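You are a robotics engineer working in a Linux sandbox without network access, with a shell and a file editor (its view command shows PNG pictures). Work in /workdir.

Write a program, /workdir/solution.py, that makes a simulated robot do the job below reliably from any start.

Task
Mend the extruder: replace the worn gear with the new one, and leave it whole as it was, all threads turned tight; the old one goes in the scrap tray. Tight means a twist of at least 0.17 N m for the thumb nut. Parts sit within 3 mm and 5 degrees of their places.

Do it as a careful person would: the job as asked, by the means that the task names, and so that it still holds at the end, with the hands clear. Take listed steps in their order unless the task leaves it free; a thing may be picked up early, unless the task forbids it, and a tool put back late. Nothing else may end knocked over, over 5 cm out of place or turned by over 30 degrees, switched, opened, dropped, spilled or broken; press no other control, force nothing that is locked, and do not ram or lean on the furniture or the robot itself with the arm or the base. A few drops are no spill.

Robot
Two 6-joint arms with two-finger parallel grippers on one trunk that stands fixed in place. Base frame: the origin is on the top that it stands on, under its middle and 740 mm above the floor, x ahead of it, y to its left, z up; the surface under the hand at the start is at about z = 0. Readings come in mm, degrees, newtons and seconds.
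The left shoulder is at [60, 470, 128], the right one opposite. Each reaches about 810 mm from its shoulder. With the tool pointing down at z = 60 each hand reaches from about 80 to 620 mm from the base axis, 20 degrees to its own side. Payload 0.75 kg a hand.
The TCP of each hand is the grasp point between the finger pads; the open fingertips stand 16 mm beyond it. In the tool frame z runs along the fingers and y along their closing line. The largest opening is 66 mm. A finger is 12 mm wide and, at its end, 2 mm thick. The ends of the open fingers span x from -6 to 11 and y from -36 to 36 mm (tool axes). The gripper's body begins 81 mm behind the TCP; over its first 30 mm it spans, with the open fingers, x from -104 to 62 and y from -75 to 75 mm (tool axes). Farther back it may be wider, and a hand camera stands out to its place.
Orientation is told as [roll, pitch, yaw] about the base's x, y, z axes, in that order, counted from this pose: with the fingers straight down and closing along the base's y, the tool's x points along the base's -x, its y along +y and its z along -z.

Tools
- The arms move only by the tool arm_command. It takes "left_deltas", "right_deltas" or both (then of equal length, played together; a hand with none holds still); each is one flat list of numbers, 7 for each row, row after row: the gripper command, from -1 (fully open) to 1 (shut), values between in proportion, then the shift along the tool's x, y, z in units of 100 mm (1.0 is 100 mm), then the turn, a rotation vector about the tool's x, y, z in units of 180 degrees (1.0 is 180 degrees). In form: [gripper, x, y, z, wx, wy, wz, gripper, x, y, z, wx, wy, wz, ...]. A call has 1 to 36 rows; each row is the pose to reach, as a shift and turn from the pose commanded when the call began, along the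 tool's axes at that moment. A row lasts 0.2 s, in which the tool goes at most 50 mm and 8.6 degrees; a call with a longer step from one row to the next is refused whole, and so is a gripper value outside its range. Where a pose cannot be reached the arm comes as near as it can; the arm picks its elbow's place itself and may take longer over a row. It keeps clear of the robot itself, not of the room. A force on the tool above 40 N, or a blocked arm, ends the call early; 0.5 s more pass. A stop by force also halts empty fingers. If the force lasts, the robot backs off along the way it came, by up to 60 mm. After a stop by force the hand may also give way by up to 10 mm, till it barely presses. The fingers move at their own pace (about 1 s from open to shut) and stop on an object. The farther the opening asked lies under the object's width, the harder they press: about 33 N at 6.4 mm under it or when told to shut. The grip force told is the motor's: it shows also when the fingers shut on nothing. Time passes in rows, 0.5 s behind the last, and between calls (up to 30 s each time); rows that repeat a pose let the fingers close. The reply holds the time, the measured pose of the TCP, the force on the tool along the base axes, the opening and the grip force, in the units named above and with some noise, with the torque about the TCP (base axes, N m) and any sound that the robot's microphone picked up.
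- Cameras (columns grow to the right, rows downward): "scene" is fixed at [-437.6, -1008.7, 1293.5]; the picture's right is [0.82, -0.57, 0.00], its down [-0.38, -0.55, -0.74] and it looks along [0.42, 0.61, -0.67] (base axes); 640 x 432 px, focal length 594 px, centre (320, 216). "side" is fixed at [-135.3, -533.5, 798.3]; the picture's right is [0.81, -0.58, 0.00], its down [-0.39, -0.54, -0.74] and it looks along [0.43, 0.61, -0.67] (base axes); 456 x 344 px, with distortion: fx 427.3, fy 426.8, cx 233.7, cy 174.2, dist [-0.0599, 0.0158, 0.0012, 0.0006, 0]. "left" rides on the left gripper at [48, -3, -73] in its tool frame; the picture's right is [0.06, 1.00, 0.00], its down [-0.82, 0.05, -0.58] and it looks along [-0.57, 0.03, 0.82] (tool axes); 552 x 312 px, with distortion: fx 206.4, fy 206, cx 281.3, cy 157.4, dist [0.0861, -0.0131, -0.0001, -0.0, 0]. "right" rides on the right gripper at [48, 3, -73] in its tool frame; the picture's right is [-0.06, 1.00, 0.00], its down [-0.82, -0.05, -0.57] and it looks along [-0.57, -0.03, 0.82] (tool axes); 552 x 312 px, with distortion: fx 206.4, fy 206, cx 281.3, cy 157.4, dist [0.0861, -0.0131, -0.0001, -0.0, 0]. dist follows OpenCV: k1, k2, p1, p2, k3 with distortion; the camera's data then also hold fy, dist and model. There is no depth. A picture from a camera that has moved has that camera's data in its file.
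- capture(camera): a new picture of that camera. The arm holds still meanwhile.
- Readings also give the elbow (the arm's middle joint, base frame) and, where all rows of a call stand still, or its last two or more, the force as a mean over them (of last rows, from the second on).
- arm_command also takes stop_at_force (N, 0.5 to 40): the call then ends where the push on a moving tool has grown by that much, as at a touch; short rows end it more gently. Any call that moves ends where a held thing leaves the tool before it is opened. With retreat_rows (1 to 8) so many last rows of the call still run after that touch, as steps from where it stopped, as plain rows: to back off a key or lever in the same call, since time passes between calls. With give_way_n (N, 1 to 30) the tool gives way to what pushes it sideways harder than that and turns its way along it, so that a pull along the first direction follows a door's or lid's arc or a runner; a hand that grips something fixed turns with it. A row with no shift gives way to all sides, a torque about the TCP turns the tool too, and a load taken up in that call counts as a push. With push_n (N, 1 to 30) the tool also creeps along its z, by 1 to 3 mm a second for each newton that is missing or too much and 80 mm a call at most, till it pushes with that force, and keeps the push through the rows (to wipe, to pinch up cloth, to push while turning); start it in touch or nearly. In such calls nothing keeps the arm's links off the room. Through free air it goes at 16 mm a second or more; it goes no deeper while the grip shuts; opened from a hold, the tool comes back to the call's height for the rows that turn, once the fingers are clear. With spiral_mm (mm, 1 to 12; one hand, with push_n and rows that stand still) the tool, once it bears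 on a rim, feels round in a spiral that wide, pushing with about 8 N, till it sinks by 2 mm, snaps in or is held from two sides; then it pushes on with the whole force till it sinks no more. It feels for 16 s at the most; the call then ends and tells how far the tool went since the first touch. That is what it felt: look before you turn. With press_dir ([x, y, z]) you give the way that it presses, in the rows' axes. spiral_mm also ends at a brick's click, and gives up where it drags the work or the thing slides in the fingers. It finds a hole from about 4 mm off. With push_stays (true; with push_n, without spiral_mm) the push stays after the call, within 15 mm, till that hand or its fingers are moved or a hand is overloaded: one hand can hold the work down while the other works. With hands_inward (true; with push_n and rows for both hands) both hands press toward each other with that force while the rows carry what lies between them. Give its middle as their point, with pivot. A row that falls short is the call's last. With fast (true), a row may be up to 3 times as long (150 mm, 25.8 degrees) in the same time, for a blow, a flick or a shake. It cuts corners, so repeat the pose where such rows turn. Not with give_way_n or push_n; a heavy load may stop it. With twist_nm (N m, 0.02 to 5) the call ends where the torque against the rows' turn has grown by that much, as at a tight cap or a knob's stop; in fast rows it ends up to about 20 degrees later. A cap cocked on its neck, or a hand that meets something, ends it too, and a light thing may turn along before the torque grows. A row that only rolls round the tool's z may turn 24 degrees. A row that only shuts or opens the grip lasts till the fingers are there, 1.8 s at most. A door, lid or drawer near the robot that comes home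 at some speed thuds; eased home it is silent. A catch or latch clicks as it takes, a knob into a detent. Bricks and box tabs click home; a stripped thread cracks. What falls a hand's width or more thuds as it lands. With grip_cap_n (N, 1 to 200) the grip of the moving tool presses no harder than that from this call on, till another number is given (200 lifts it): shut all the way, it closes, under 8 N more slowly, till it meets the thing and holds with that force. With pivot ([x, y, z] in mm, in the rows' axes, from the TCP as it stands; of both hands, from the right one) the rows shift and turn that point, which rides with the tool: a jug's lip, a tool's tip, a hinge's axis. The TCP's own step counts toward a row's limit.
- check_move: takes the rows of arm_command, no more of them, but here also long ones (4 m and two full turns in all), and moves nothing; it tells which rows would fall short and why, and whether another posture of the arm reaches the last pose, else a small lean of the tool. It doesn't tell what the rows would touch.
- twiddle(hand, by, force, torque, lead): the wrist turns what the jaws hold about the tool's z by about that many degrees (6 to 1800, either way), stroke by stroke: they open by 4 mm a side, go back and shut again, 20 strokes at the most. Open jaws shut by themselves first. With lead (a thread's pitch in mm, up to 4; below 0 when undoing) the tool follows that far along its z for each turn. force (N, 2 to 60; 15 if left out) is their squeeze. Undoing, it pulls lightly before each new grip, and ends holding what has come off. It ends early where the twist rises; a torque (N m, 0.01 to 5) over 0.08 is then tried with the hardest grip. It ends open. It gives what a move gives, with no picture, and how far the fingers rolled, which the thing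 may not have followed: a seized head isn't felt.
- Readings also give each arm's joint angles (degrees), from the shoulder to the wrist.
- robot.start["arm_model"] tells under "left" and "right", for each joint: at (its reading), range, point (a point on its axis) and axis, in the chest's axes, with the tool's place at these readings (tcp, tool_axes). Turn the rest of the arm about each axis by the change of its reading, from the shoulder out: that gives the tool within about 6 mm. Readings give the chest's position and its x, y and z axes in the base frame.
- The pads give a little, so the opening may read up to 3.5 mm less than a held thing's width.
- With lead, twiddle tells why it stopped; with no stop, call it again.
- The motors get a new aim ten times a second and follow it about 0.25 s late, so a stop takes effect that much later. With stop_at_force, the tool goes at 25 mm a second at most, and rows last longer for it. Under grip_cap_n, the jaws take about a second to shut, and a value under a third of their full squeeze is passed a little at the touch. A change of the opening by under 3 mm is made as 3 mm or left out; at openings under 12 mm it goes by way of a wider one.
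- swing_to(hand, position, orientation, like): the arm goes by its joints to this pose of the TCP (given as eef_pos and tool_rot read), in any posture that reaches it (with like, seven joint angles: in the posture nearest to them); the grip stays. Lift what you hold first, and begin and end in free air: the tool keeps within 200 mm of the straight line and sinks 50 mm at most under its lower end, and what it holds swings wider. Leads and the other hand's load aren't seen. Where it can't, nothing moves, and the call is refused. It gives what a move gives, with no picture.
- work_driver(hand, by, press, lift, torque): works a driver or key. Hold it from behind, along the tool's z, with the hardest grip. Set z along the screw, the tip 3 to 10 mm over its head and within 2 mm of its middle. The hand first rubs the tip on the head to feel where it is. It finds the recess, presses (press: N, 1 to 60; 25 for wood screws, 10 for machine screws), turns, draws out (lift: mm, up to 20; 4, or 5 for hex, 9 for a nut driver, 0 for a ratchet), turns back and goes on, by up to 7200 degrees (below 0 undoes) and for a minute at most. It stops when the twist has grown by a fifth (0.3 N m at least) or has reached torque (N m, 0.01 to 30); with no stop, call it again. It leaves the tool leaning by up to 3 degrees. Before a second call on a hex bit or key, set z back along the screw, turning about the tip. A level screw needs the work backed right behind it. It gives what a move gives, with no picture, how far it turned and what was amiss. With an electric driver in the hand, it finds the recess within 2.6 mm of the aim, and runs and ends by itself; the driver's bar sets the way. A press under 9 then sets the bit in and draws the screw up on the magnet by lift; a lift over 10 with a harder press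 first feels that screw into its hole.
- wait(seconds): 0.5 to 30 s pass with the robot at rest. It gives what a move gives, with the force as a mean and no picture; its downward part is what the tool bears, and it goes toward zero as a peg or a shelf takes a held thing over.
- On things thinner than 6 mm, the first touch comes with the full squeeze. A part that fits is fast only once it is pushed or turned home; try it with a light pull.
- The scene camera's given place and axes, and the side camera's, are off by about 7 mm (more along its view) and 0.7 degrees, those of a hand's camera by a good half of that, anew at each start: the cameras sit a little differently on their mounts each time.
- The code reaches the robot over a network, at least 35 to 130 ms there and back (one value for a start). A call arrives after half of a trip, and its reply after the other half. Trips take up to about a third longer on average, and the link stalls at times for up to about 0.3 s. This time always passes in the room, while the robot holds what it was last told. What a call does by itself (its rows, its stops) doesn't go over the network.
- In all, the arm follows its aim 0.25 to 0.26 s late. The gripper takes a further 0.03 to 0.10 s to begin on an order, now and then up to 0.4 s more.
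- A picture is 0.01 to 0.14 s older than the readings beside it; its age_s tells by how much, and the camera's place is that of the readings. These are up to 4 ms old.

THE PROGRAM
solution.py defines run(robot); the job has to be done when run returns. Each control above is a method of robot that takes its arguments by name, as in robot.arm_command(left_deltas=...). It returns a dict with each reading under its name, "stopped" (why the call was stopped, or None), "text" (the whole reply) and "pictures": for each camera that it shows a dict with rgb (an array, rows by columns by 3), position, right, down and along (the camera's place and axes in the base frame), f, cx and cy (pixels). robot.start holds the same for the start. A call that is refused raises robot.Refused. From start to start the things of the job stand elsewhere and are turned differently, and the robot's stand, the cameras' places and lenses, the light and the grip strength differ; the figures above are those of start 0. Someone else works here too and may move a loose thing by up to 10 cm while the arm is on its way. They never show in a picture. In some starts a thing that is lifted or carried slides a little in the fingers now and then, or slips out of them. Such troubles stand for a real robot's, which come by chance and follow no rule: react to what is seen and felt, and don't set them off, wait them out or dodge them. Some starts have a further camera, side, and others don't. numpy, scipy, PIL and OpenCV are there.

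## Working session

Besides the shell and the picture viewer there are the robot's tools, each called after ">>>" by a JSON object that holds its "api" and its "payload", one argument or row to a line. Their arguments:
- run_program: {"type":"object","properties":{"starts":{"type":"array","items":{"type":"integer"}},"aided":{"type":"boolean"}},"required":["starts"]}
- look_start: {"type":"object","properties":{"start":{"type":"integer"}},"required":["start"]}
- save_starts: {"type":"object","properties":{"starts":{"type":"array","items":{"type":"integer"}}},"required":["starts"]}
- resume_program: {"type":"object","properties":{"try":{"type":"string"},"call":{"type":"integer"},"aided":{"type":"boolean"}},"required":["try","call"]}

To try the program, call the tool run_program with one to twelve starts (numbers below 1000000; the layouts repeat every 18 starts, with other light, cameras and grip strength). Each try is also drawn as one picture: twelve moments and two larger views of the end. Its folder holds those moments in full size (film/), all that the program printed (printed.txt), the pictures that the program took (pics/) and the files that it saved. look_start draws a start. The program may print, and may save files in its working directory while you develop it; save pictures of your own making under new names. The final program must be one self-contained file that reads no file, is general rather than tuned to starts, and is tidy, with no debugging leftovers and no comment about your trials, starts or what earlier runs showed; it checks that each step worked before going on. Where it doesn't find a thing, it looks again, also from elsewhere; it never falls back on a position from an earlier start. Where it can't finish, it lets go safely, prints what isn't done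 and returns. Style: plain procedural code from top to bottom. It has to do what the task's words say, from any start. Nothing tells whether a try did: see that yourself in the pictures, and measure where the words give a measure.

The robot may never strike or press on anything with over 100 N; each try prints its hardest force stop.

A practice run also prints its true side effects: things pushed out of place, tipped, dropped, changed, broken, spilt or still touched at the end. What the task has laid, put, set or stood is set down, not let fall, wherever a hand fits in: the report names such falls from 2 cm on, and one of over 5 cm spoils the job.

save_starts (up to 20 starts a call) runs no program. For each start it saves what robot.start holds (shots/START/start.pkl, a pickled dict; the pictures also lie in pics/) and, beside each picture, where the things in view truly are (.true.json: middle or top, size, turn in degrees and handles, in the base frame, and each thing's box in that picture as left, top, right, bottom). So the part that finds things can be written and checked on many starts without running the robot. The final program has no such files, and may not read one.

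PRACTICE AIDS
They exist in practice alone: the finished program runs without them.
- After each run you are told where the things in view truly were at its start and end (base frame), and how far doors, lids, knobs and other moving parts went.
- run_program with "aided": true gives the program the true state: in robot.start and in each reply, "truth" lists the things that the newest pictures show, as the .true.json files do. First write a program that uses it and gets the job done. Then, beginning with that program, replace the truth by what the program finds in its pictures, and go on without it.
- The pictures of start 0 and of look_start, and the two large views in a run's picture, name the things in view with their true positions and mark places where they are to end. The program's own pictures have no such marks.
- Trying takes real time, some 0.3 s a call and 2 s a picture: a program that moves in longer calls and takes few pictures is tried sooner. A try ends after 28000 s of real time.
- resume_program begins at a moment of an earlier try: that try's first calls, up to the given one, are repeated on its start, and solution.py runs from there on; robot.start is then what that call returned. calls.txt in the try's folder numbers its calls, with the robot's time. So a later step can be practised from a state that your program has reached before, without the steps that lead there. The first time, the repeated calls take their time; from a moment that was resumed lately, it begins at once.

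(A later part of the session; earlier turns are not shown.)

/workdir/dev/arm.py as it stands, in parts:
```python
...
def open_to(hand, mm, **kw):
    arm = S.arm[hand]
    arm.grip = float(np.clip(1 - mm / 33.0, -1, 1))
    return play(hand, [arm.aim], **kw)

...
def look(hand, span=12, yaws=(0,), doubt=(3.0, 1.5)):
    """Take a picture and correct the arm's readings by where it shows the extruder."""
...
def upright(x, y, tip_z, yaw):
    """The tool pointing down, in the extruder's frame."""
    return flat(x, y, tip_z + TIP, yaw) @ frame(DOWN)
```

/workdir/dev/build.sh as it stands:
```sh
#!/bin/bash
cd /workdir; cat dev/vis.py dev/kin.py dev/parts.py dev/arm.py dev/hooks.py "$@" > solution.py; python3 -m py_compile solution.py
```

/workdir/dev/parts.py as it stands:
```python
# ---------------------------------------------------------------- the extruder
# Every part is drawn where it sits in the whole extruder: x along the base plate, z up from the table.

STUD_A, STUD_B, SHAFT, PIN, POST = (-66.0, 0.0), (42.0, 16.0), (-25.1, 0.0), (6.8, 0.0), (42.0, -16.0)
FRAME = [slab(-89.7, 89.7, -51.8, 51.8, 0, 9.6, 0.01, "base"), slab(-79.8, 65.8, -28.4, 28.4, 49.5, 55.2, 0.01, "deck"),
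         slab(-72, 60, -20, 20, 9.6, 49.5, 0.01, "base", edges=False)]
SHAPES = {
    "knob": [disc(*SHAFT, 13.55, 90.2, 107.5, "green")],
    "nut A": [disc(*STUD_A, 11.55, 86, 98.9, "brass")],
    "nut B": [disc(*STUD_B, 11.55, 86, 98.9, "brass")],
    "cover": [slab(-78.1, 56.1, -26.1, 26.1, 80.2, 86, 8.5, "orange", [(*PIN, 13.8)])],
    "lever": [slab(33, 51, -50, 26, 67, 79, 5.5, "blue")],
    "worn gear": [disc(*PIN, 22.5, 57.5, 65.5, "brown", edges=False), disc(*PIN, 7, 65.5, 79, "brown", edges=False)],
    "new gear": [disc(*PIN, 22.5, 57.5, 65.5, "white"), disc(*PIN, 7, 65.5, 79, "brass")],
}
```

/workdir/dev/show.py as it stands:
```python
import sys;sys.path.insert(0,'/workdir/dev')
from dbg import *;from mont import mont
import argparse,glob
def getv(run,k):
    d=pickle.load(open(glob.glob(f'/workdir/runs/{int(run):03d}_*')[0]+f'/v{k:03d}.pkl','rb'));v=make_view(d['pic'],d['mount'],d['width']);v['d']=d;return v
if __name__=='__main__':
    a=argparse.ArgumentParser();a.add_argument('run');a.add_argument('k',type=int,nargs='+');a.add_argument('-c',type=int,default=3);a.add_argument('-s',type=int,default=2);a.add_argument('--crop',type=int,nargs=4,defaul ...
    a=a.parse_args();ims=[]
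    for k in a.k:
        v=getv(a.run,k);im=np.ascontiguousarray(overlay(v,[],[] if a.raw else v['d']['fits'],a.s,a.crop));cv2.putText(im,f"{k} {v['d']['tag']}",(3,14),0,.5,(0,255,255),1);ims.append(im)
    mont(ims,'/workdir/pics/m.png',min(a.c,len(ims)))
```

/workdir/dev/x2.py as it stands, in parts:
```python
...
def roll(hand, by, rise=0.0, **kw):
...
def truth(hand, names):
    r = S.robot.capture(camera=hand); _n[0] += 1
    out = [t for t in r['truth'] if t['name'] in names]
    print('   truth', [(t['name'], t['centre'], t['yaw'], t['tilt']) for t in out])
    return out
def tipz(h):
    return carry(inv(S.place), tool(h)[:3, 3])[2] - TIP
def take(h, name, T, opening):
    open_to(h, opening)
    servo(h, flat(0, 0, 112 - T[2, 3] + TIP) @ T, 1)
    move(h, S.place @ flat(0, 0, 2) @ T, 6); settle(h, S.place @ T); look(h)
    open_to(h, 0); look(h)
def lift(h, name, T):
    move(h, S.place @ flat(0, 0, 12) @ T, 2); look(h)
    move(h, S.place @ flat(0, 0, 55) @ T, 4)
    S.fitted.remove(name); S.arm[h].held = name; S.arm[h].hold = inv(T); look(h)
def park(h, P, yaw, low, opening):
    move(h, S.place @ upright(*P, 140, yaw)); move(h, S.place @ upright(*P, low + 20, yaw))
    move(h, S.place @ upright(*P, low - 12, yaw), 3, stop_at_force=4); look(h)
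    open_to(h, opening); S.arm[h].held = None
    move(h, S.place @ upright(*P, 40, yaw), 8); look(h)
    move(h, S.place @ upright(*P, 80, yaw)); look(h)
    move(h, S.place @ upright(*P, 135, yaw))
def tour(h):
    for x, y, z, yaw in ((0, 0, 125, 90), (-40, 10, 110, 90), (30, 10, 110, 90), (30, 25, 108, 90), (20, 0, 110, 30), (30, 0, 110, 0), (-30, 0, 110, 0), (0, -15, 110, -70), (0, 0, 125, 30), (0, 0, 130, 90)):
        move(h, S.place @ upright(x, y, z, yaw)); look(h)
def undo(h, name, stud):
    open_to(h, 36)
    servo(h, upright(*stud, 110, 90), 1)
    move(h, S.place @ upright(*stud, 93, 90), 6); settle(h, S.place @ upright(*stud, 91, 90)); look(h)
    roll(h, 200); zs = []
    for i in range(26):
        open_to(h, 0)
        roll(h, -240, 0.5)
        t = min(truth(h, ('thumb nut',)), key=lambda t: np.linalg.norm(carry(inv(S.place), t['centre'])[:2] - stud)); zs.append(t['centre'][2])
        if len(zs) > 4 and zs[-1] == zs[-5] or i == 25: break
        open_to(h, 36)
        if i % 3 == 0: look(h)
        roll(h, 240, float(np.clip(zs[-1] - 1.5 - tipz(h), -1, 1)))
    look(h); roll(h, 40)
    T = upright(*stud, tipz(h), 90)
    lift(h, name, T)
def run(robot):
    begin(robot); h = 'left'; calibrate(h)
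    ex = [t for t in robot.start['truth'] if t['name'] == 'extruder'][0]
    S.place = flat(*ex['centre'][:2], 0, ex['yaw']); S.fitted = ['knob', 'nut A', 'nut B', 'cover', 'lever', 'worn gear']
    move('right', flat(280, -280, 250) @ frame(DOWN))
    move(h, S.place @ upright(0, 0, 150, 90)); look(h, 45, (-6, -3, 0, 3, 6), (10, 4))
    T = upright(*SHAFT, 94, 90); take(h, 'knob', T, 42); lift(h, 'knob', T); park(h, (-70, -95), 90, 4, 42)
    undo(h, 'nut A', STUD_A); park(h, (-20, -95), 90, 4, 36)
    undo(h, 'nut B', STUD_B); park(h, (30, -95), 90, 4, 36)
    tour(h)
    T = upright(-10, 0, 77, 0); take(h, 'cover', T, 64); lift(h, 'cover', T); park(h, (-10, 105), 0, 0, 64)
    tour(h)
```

```bash
cd /workdir && sed -n '/^#9[0-9] /,/^#14[0-9] /p' runs/012_start0/printed.txt | cut -c1-200 | head -70
```

```text
#91 l arm_ tip [-66.7  -0.5  95.3] F [0.6, -0.8, 0.6] Mz -0.06 w 36.3 0.0   
#92 l arm_ tip [-66.6  -1.1  95.6] F [0.4, -2.3, -1.2] Mz 0.05 w 36.3 0.0   
#93 l arm_ tip [-66.4  -1.   95.5] F [1.8, -0.6, -0.9] Mz 0.02 w 22.3 33.2   
#94 l arm_ tip [-66.7   0.7  95.9] F [0.8, -0.5, 2.3] Mz -0.09 w 22.3 33.1   
   truth [('thumb nut', [199.0, 179.0, 97.0], -56.0, 0), ('thumb nut', [279.0, 106.0, 92.0], -51.0, 0)]
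#96 l arm_ tip [-67.   -0.4  95.8] F [-1.0, 4.1, -2.0] Mz 0.02 w 36.3 0.0   
#97 l arm_ tip [-66.6  -0.6  96.1] F [-0.9, 1.5, -1.5] Mz 0.02 w 36.3 0.1   
#98 l arm_ tip [-66.3  -0.6  96.4] F [-1.3, 2.1, 0.2] Mz 0.06 w 22.3 33.1   
#99 l arm_ tip [-65.8   0.2  96.7] F [-0.3, 0.8, 1.1] Mz 0.01 w 22.3 33.1   
   truth [('thumb nut', [199.0, 179.0, 98.0], -176.0, 2), ('thumb nut', [279.0, 106.0, 92.0], -51.0, 0)]
#101 l arm_ tip [-65.8   0.2  96.7] F [0.2, 1.0, 0.6] Mz 0.02 w 36.3 0.0   
  v17 look [(0.64, 109)] [ 0.  -0.3  0.3  0.1  0.   0. ]
#103 l arm_ tip [-65.9  -0.8  97. ] F [1.0, -2.1, 1.8] Mz 0.05 w 36.3 0.1   
#104 l arm_ tip [-65.9  -0.8  96.9] F [0.4, -1.2, 0.5] Mz 0.04 w 22.3 33.1   
#105 l arm_ tip [-66.    0.1  97.3] F [2.3, -2.9, 2.6] Mz 0.06 w 22.3 33.3   
   truth [('thumb nut', [199.0, 179.0, 98.0], 64.0, 2), ('thumb nut', [279.0, 106.0, 92.0], -51.0, 0)]
#107 l arm_ tip [-65.4  -1.2  97.1] F [1.4, -3.1, 1.6] Mz -0.03 w 36.3 0.1   
#108 l arm_ tip [-65.7  -1.1  97. ] F [1.9, -5.8, 0.6] Mz 0.01 w 36.3 0.0   
#109 l arm_ tip [-65.9  -1.1  96.9] F [0.7, -1.6, 2.1] Mz 0.0 w 22.3 33.3   
#110 l arm_ tip [-65.8   0.5  97.3] F [0.2, 1.6, -1.0] Mz 0.02 w 22.3 33.1   
   truth [('thumb nut', [199.0, 179.0, 98.0], -56.0, 2), ('thumb nut', [279.0, 106.0, 92.0], -51.0, 0)]
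#112 l arm_ tip [-65.9  -0.1  97.4] F [0.2, 1.5, -2.2] Mz 0.0 w 36.3 0.2   
#113 l arm_ tip [-65.1  -1.3  97.3] F [1.2, -2.6, 2.4] Mz -0.02 w 36.3 0.2   
#114 l arm_ tip [-65.7  -1.   97.3] F [0.6, 0.9, 1.7] Mz -0.01 w 22.3 32.7   
#115 l arm_ tip [-65.8   0.1  97.4] F [-0.7, 0.2, 2.1] Mz 0.01 w 22.3 33.1   
   truth [('thumb nut', [199.0, 179.0, 98.0], -176.0, 2), ('thumb nut', [279.0, 106.0, 92.0], -51.0, 0)]
#117 l arm_ tip [-65.8  -0.5  97.4] F [0.7, 0.0, 1.1] Mz 0.0 w 36.3 0.0   
  v18 look [(0.63, 108)] [ 0.1  0.2 -0.1 -0.1  0.  -0. ]
#119 l arm_ tip [-65.6  -0.8  97.4] F [2.0, -4.9, 2.2] Mz 0.0 w 36.3 0.0   
#120 l arm_ tip [-65.8  -0.9  97.4] F [3.0, -3.7, 2.6] Mz 0.09 w 22.3 32.4   
#121 l arm_ tip [-66.1   0.5  97.5] F [-0.1, -0.9, 5.5] Mz 0.02 w 22.3 32.7   
   truth [('thumb nut', [199.0, 179.0, 98.0], 64.0, 2), ('thumb nut', [279.0, 106.0, 92.0], -51.0, 0)]
  v19 look [(0.69, 98)] [-0.1 -0.3 -0.1  0.1 -0.1  0.2]
#124 l arm_ tip [-65.8   0.5  97. ] F [0.7, -0.1, 0.4] Mz 0.02 w 22.3 33.3   
#125 l arm_ tip [-69.6   1.5  98.6] F [2.0, -2.1, -15.7] Mz 0.04 w 22.4 33.0   
  v20 look [(0.64, 121)] [ 1.5 -3.  -2.  -0.5 -0.6  0.1]
#127 l arm_ tip [-71.9   1.7 133.7] F [2.7, -3.7, -22.1] Mz 0.01 w 23.0 33.3   
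  v21 look [(0.15, 24)] [-1.5 -3.  -0.  -1.2 -0.8 -1.4]
#129 l arm_ tip [-39.7 -59.9 143.4] F [-0.8, 1.9, -2.0] Mz -0.06 w 0.0 23.7  stopped in row 3 (left hand): the held thing left the tool; the commanded pose is now the measured one ['stopped in row 3 (
#130 l arm_ tip [-16.9 -92.3  26.7] F [1.6, -1.4, 4.1] Mz -0.08 w 0.0 23.6   
#131 l arm_ tip [-17.4 -94.4  -2.4] F [0.3, -0.9, 5.3] Mz -0.03 w 0.0 23.6 {'stop_at_force': 4}  
  v22 look [(0.0, 0)] [ 0.  0.  0.  0. -0. -0.]
#133 l arm_ tip [-17.7 -93.4  -2.5] F [-1.5, 6.1, -0.6] Mz -0.03 w 36.0 0.1   
#134 l arm_ tip [-22.6 -92.7  33. ] F [0.3, 0.3, -6.9] Mz -0.01 w 36.0 0.1   
  v23 look [(0.28, 40)] [ 1.5  2.1  6.   2.9  0.8 -1. ]
#136 l arm_ tip [-22.7 -92.7  72.2] F [0.2, -0.5, -6.4] Mz 0.0 w 36.0 0.0   
  v24 look [(0.66, 157)] [12.6  7.4  2.4  1.   0.5 -6.3]
#138 l arm_ tip [-21.1 -92.6 126.7] F [0.7, -1.2, -6.6] Mz -0.04 w 36.0 0.0   
#139 l arm_ tip [-21.  -92.7 127. ] F [1.2, -2.1, -5.5] Mz 0.01 w 36.0 0.0   
#140 l arm_ tip [ 39.4  16.  112.2] F [-5.2, 8.2, -0.8] Mz 0.0 w 36.0 0.1   
```

```bash
cd /workdir
python3 - <<'EOF'
s=open('/workdir/dev/x2.py').read()
a=s.index("    roll(h, 200); zs = []"); b=s.index("def run(robot)")
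s=s[:a]+'''    roll(h, 210)
    for i in range(10):
        open_to(h, 0)
        roll(h, -270, 0.6)
        if i == 9: break
        open_to(h, 36)
        roll(h, 270, float(np.clip(91 + 0.6 * (i + 1) - tipz(h), -1, 1)))
    look(h); truth(h, ('thumb nut',))
    T = upright(*stud, tipz(h), 150)
    lift(h, name, T)
'''+s[b:]
s=s.replace("    tour(h)\n    T = upright(-10, 0, 77, 0)","    tour(h)\n    T = upright(-10, 0, 77, 0)")
s+='''    T = upright(42, -30, 68, 90); take(h, 'lever', T, 36); lift(h, 'lever', T); park(h, (110, -95), 90, 0, 36)
    tour(h)
    T = upright(*PIN, 69, 0); take(h, 'worn gear', T, 30); lift(h, 'worn gear', T); park(h, (-130, 0), 0, 10, 30)
    tour(h)
'''
open('/workdir/dev/x2.py','w').write(s)
EOF
dev/build.sh dev/x2.py
```

```text
(no output)
```

>>> {"api": "run_program", "payload": {
  "starts": [0],
  "aided": true
}}

```text
start 0: the program ran to its end; ended at 475 s after 342 calls; force stops 0; side effects: none; picture: runs/013_start0/film.png
truly, at the start (base frame, mm): extruder middle [242.0, 126.0, 50.0], turned -50.0 degrees; new gear middle [309.0, 370.0, 15.0], turned -112.0 degrees; idler lever middle [254.0, 93.0, 73.0], turned -50.0 degrees; extruder cover middle [235.0, 135.0, 83.0], turned -50.0 degrees; thumb nut middle [200.0, 177.0, 93.0], turned -50.0 degrees; thumb nut middle [281.0, 104.0, 92.0], turned -50.0 degrees; feed knob middle [226.0, 146.0, 99.0], turned -50.0 degrees; worn gear middle [246.0, 121.0, 68.0], turned -50.0 degrees; extruder tray top [404.0, -216.0, 4.0], turned -99.0 degrees; scrap tray middle [404.0, -216.0, 8.0], turned -99.0 degrees; extruder spares tray middle [309.0, 370.0, 8.0], turned -112.0 degrees; extruder leaflet middle [579.0, 141.0, 133.0], turned -95.0 degrees
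truly, at the end (base frame, mm): extruder middle [243.0, 129.0, 50.0], turned -49.0 degrees; new gear middle [309.0, 370.0, 15.0], turned -112.0 degrees; idler lever middle [253.0, 2.0, 6.0], turned -49.0 degrees; extruder cover middle [317.0, 204.0, 3.0], turned -48.0 degrees; thumb nut middle [158.0, 82.0, 7.0], turned 58.0 degrees; thumb nut middle [189.0, 45.0, 7.0], turned 55.0 degrees; feed knob middle [126.0, 117.0, 9.0], turned -50.0 degrees; worn gear middle [157.0, 229.0, 11.0], turned -49.0 degrees; extruder tray top [404.0, -216.0, 4.0], turned -99.0 degrees; scrap tray middle [404.0, -216.0, 8.0], turned -99.0 degrees; extruder spares tray middle [309.0, 370.0, 8.0], turned -112.0 degrees; extruder leaflet middle [579.0, 141.0, 133.0], turned -95.0 degrees
3 w 12.7 32.8   
  v82 look [(0.95, 62)] [ 0.9 -0.3 -0.3 -0.3 -0.1  0.3]
#313 l arm_ tip [-130.5   -1.4  140.7] F [3.6, -7.6, -0.1] Mz -0.01 w 12.7 33.2   
#314 l arm_ tip [-129.3   -1.3   37.7] F [1.1, -1.2, 5.0] Mz 0.06 w 12.7 32.6   
#315 l arm_ tip [-129.3   -2.1   11.5] F [0.8, 0.9, -1.9] Mz -0.02 w 12.7 33.2 {'stop_at_force': 4} stopped in row 10 (left hand): the force on the tool changed by as much as was asked; the commanded pose now lies on the row's line, as far along as the tool got ["stopped in row 10 (left hand): the force on the tool changed by as much as was asked; the commanded pose now lies on the row's line, as far along as the tool got"]
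  v83 look [(0.52, 14)] [-1.1  1.3 -1.1  0.4  0.1 -0.1]
#317 l arm_ tip [-129.8   -2.4   11.5] F [2.9, -5.9, -3.0] Mz -0.06 w 29.8 0.0   
#318 l arm_ tip [-135.2   -0.4   36. ] F [1.2, -0.9, -8.5] Mz 0.05 w 29.8 0.0   
  v84 look [(0.72, 80)] [ 0.3  5.3 -0.  -0.8 -0.1 -0.2]
#320 l arm_ tip [-133.4    1.1   76.1] F [0.9, -0.6, -6.5] Mz 0.07 w 29.8 0.1   
  v85 look [(0.78, 129)] [0.1 0.  1.  0.2 0.  0. ]
#322 l arm_ tip [-132.1    1.   131.1] F [0.0, -0.9, -6.6] Mz 0.02 w 29.8 0.1   
#323 l arm_ tip [ -2.9  -0.9 124. ] F [-3.9, 8.1, -4.0] Mz -0.04 w 29.8 0.0   
  v86 look [(0.86, 93)] [-1.4 -3.2 -3.6 -0.4 -0.4 -0. ]
#325 l arm_ tip [-39.9   7.4 107.7] F [4.1, -9.4, -0.9] Mz 0.05 w 29.8 0.0   
  v87 look [(0.81, 60)] [-0.1 -0.3  0.1  0.3 -0.5 -0.1]
#327 l arm_ tip [ 27.3   7.5 107.8] F [-5.6, 9.7, -2.1] Mz -0.01 w 29.8 0.1   
  v88 look [(0.75, 80)] [-1.2 -1.   0.1  0.   0.1  0. ]
#329 l arm_ tip [ 30.7  22.3 107.5] F [-0.1, -0.1, 4.2] Mz 0.01 w 29.8 0.1   
  v89 look [(0.9, 111)] [ 0.6  0.4  0.1 -0.3  0.1  0. ]
#331 l arm_ tip [ 19.5  -0.2 102.3] F [6.3, -10.4, 0.0] Mz 0.06 w 29.8 0.0   
  v90 look [(0.92, 127)] [-0.2 -1.   1.2  0.9  0.3  0.3]
#333 l arm_ tip [ 26.8  -1.4 107.5] F [-3.5, 7.2, -1.9] Mz -0.05 w 29.8 0.0   
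  v91 look [(0.89, 74)] [ 0.1 -1.1 -0.2  0.5  0.3 -0.5]
#335 l arm_ tip [-30.4  -0.7 105.4] F [5.3, -10.0, 1.4] Mz -0.02 w 29.8 0.0   
  v92 look [(0.82, 99)] [-0.9  3.7 -0.6 -1.  -0.8  0.3]
#337 l arm_ tip [ -2.3 -15.1 108.2] F [-4.2, 8.9, -2.8] Mz -0.01 w 29.8 0.1   
  v93 look [(0.83, 119)] [-0.3 -0.5 -1.  -0.3  0.2  0.3]
#339 l arm_ tip [ -3.1  -2.5 116. ] F [-0.1, -1.1, -7.0] Mz 0.0 w 29.8 0.0   
  v94 look [(0.89, 127)] [ 1.7 -1.2  1.5  0.7  0.6  0.1]
#341 l arm_ tip [ -0.4  -0.5 125.1] F [5.4, -9.2, 1.0] Mz 0.01 w 29.8 0.1   
  v95 look [(0.86, 96)] [-0.8  0.8 -2.  -0.8 -0.8 -0.4]
```

```bash
cd /workdir && grep -E "truth|heard|stopped| v[0-9]+ " runs/013_start0/printed.txt | cut -c1-130
```

```text
  v1 look [(0.85, 251)] [0.5 1.5 1.1 0.  0.5 1.6]
  v2 look [(0.78, 207)] [-0.4 -0.4  0.2  0.2 -0.3 -0. ]
  v3 look [(0.77, 198)] [-0.2 -0.  -0.1  0.1 -0.1 -0. ]
  v4 look [(0.72, 203)] [ 0.3 -0.1  0.1  0.   0.   0.1]
  v5 look [(0.78, 186)] [-0.1  0.1 -0.  -0.1 -0.1 -0.1]
#20 l arm_ tip [-25.5   0.8  99. ] F [1.0, -1.0, -6.8] Mz 0.03 w 26.7 33.1   ['heard: pop']
  v6 look [(0.56, 139)] [ 0.  -0.3  0.1  0.   0.   0.1]
  v7 look [(0.73, 137)] [-0.2 -0.1 -0.1 -0.1  0.1 -0.2]
#26 l arm_ tip [-67.1 -95.3   3.2] F [-0.6, 1.3, -0.2] Mz -0.01 w 26.7 33.1 {'stop_at_force': 4} stopped in row 10 (left hand): th
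  v8 look [(0.81, 59)] [ 1.1  0.4 -0.1  0.1  0.1  0.3]
  v9 look [(0.76, 106)] [ 0.1  0.  -0.4  0.1 -0.  -0.2]
  v10 look [(0.76, 148)] [-0.8 -0.2 -0.  -0.  -0.3 -0.1]
  v11 look [(0.73, 156)] [-0.6 -0.4  0.1 -0.1  0.   0.1]
  v12 look [(0.72, 150)] [ 0.1  0.1  0.3 -0.  -0.   0.1]
  v13 look [(0.58, 166)] [ 0.2 -0.2 -0.1  0.2 -0.1  0. ]
  v14 look [(0.65, 60)] [ 0.3  0.   0.3 -0.   0.6  0. ]
   truth [('thumb nut', [199.0, 177.0, 98.0], 117.0, 1), ('thumb nut', [281.0, 104.0, 92.0], -50.0, 0)]
  v15 look [(0.56, 55)] [ 0.2  0.2  0.1 -0.1 -0.  -0.1]
  v16 look [(1.0, 23)] [-0.3  0.1 -0.2 -0.  -0.   0.1]
#97 l arm_ tip [-19.3 -92.9   5.7] F [-1.2, 2.2, -1.2] Mz 0.02 w 22.3 34.0 {'stop_at_force': 4} stopped in row 10 (left hand): the
  v17 look [(0.29, 17)] [-0.5 -0.4  4.3  0.5 -0.7  0.1]
  v18 look [(0.51, 51)] [ 0.6  0.6 -0.1 -0.2 -0.1  0.3]
  v19 look [(0.67, 153)] [-0.4 -0.  -0.3  0.2 -0.5 -0.5]
  v20 look [(0.82, 306)] [ 0.  -0.3  0.6 -0.6  0.7  0.1]
  v21 look [(0.8, 265)] [ 0.1  0.1 -0.2  0.   0.1 -0. ]
  v22 look [(0.8, 259)] [-0.2 -0.2 -0.  -0.  -0.  -0.1]
  v23 look [(0.46, 94)] [-3.9 -2.5 -0.6 -0.2 -1.2 -0.7]
   truth [('thumb nut', [158.0, 82.0, 7.0], 58.0, 0), ('thumb nut', [283.0, 107.0, 97.0], 114.0, 1)]
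  v24 look [(0.59, 150)] [ 2.  -1.2  1.   0.8  1.3 -0.8]
  v25 look [(0.72, 106)] [ 0.1 -0.1 -0.5 -0.  -0.  -0. ]
#163 l arm_ tip [ 29.3 -95.8   5.7] F [-0.7, 5.0, -1.4] Mz -0.03 w 22.3 33.1 {'stop_at_force': 4} stopped in row 10 (left hand): t
  v26 look [(0.49, 20)] [ 0.3  0.3  1.4 -0.1 -0.5  0.4]
  v27 look [(0.55, 75)] [-0.3  1.6  0.3  0.1 -0.7  0.5]
  v28 look [(0.73, 182)] [-0.1  0.3  0.1 -0.4  0.3 -0.4]
  v29 look [(0.73, 131)] [ 0.3 -1.4  0.2  0.2 -0.2 -0.1]
  v30 look [(0.76, 217)] [ 0.7  1.1 -0.2 -0.7  0.6 -0. ]
  v31 look [(0.75, 187)] [-1.1 -1.2  0.   0.2 -0.1  0.1]
  v32 look [(0.78, 140)] [-0.  -0.5 -0.1  0.2 -0.2 -0.2]
  v33 look [(0.73, 123)] [-0.1  0.3  1.1 -0.   0.3  0.3]
  v34 look [(0.71, 120)] [-0.1  0.5 -1.  -0.5 -0.1 -0.3]
  v35 look [(0.82, 166)] [0.9 0.3 0.1 0.1 0.1 0.1]
  v36 look [(0.67, 182)] [-0.6  0.   0.1  0.2  0.3 -0.1]
  v37 look [(0.76, 139)] [ 0.3 -0.  -0.2 -0.2 -0.5  0.1]
  v38 look [(0.75, 130)] [-0.5 -0.8  0.3  0.8 -0.4  0. ]
  v39 look [(0.84, 228)] [ 0.5  1.  -0.2 -0.8  0.5 -0. ]
  v40 look [(0.86, 227)] [-0.1 -0.3  0.1 -0.  -0.   0. ]
  v41 look [(0.77, 183)] [-0.2  0.2  0.1  0.   0.3  0.1]
  v42 look [(0.71, 152)] [ 0.1  0.8 -0.5 -0.4  0.2 -0.4]
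  v43 look [(0.64, 152)] [ 0.3 -1.3 -5.  -0.5 -0.5 -0.3]
  v44 look [(0.72, 23)] [-0.   0.4  1.3 -0.5 -0.5  0.2]
#213 l arm_ tip [-10.2 104.6  -4.1] F [-0.2, 0.8, -0.4] Mz -0.01 w 51.0 32.8 {'stop_at_force': 4} stopped in row 12 (left hand): t
  v45 look [(0.4, 18)] [ 0.9 -0.7  1.8 -1.   0.3  0.6]
  v46 look [(0.59, 50)] [ 0.7 -0.8  3.  -0.1  0.7  1.2]
  v47 look [(0.72, 68)] [ 0.5 -0.3 -0.1  0.5 -0.4 -0.1]
  v48 look [(0.8, 176)] [-0.6  1.2  2.2  1.1 -0.5 -0.4]
  v49 look [(0.74, 129)] [ 0.4 -0.1  0.1  0.2 -0.   0.1]
  v50 look [(0.76, 196)] [-1.2 -0.9  0.2 -0.  -0.1  0.1]
  v51 look [(0.73, 134)] [ 1.5  0.8 -0.5 -0.5  0.6 -0. ]
  v52 look [(0.69, 115)] [-1.4 -0.6  0.6  0.2 -0.3  0.1]
  v53 look [(0.75, 112)] [ 0.2  0.5  0.4 -0.2  0.2 -0.2]
  v54 look [(0.84, 193)] [0.5 0.8 0.1 0.1 0.  0.1]
  v55 look [(0.73, 177)] [-0.3 -0.4 -0.3  0.   0.4 -0. ]
  v56 look [(0.82, 161)] [ 0.5 -0.6  0.4  0.4 -0.1 -0. ]
  v57 look [(0.81, 166)] [ 0.2  0.7 -0.7 -0.3 -0.4 -0.1]
  v58 look [(0.76, 118)] [ 0.3  0.9 -0.  -0.3  0.4  0.2]
  v59 look [(0.79, 118)] [ 0.5 -0.1  0.1 -0.1  0.1  0.1]
  v60 look [(0.67, 152)] [-2.1 -1.   0.3  0.2 -0.4 -0.2]
  v61 look [(0.65, 163)] [-0.4  0.1  0.2  0.2 -0.2 -0.1]
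  v62 look [(0.53, 95)] [ 1.8  0.9 -0.5 -1.   1.5  0.6]
  v63 look [(0.91, 43)] [ 0.7  1.3  0.8 -0.2 -0.6 -0.6]
#263 l arm_ tip [112.  -91.7   1.5] F [-3.7, 11.5, -0.5] Mz -0.03 w 16.8 32.7 {'stop_at_force': 4} stopped in row 10 (left hand): 
  v64 look [(0.56, 24)] [-0.4  0.6  0.3  0.3 -0.   0.5]
  v65 look [(0.7, 33)] [-3.7 -2.3 -1.2  1.  -1.3  0.5]
  v66 look [(0.61, 45)] [ 0.1 -0.2  0.2  0.1  0.1  0.1]
  v67 look [(0.89, 99)] [ 0.9  1.3 -0.8 -0.2  0.3 -0.6]
  v68 look [(0.77, 118)] [-0.2 -0.3 -0.2  0.3 -0.4 -0. ]
  v69 look [(0.82, 155)] [-1.2 -0.4  0.3 -0.3 -0.1  0. ]
  v70 look [(0.9, 113)] [ 1.3  0.7  0.1 -0.4  0.5 -0.1]
  v71 look [(0.78, 111)] [-0.5 -0.6  0.5  0.4  0.   0.2]
  v72 look [(0.94, 92)] [-0.2 -0.4  0.2  0.2  0.2 -0.3]
  v73 look [(0.84, 116)] [ 0.   2.2  0.4 -0.4 -0.2  0. ]
  v74 look [(0.92, 141)] [ 0.4 -0.7 -0.6 -0.1  0.4  0.3]
  v75 look [(0.89, 128)] [ 1.1 -0.9  0.7  0.5  0.4  0.3]
  v76 look [(0.9, 101)] [-0.6  0.8 -1.7 -0.3 -0.9 -0.5]
  v77 look [(0.79, 77)] [-1.2 -0.8  0.6  0.   0.   0.2]
  v78 look [(0.81, 79)] [ 0.2  0.2  0.  -0.1  0.   0.1]
  v79 look [(0.84, 85)] [0.7 0.4 0.5 0.2 0.6 0.3]
  v80 look [(0.94, 87)] [ 0.1 -1.1 -0.1  0.7  0.3 -0.4]
  v81 look [(0.93, 82)] [ 0.5 -0.  -0.3 -0.   0.  -0. ]
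  v82 look [(0.95, 62)] [ 0.9 -0.3 -0.3 -0.3 -0.1  0.3]
#315 l arm_ tip [-129.3   -2.1   11.5] F [0.8, 0.9, -1.9] Mz -0.02 w 12.7 33.2 {'stop_at_force': 4} stopped in row 10 (left hand):
  v83 look [(0.52, 14)] [-1.1  1.3 -1.1  0.4  0.1 -0.1]
  v84 look [(0.72, 80)] [ 0.3  5.3 -0.  -0.8 -0.1 -0.2]
  v85 look [(0.78, 129)] [0.1 0.  1.  0.2 0.  0. ]
  v86 look [(0.86, 93)] [-1.4 -3.2 -3.6 -0.4 -0.4 -0. ]
  v87 look [(0.81, 60)] [-0.1 -0.3  0.1  0.3 -0.5 -0.1]
  v88 look [(0.75, 80)] [-1.2 -1.   0.1  0.   0.1  0. ]
  v89 look [(0.9, 111)] [ 0.6  0.4  0.1 -0.3  0.1  0. ]
  v90 look [(0.92, 127)] [-0.2 -1.   1.2  0.9  0.3  0.3]
  v91 look [(0.89, 74)] [ 0.1 -1.1 -0.2  0.5  0.3 -0.5]
  v92 look [(0.82, 99)] [-0.9  3.7 -0.6 -1.  -0.8  0.3]
  v93 look [(0.83, 119)] [-0.3 -0.5 -1.  -0.3  0.2  0.3]
  v94 look [(0.89, 127)] [ 1.7 -1.2  1.5  0.7  0.6  0.1]
  v95 look [(0.86, 96)] [-0.8  0.8 -2.  -0.8 -0.8 -0.4]
```

```bash
cd /workdir && python3 dev/show.py 13 49 51 52 53 55 56 -c 2 -s 3 --crop 120 0 440 170 --raw; cp pics/m.png pics/m1.png;  python3 dev/show.py 13 86 87 88 89 91 93 -c 2 -s 3 --crop 120 0 440 170 --raw
```

```text
(no output)
```

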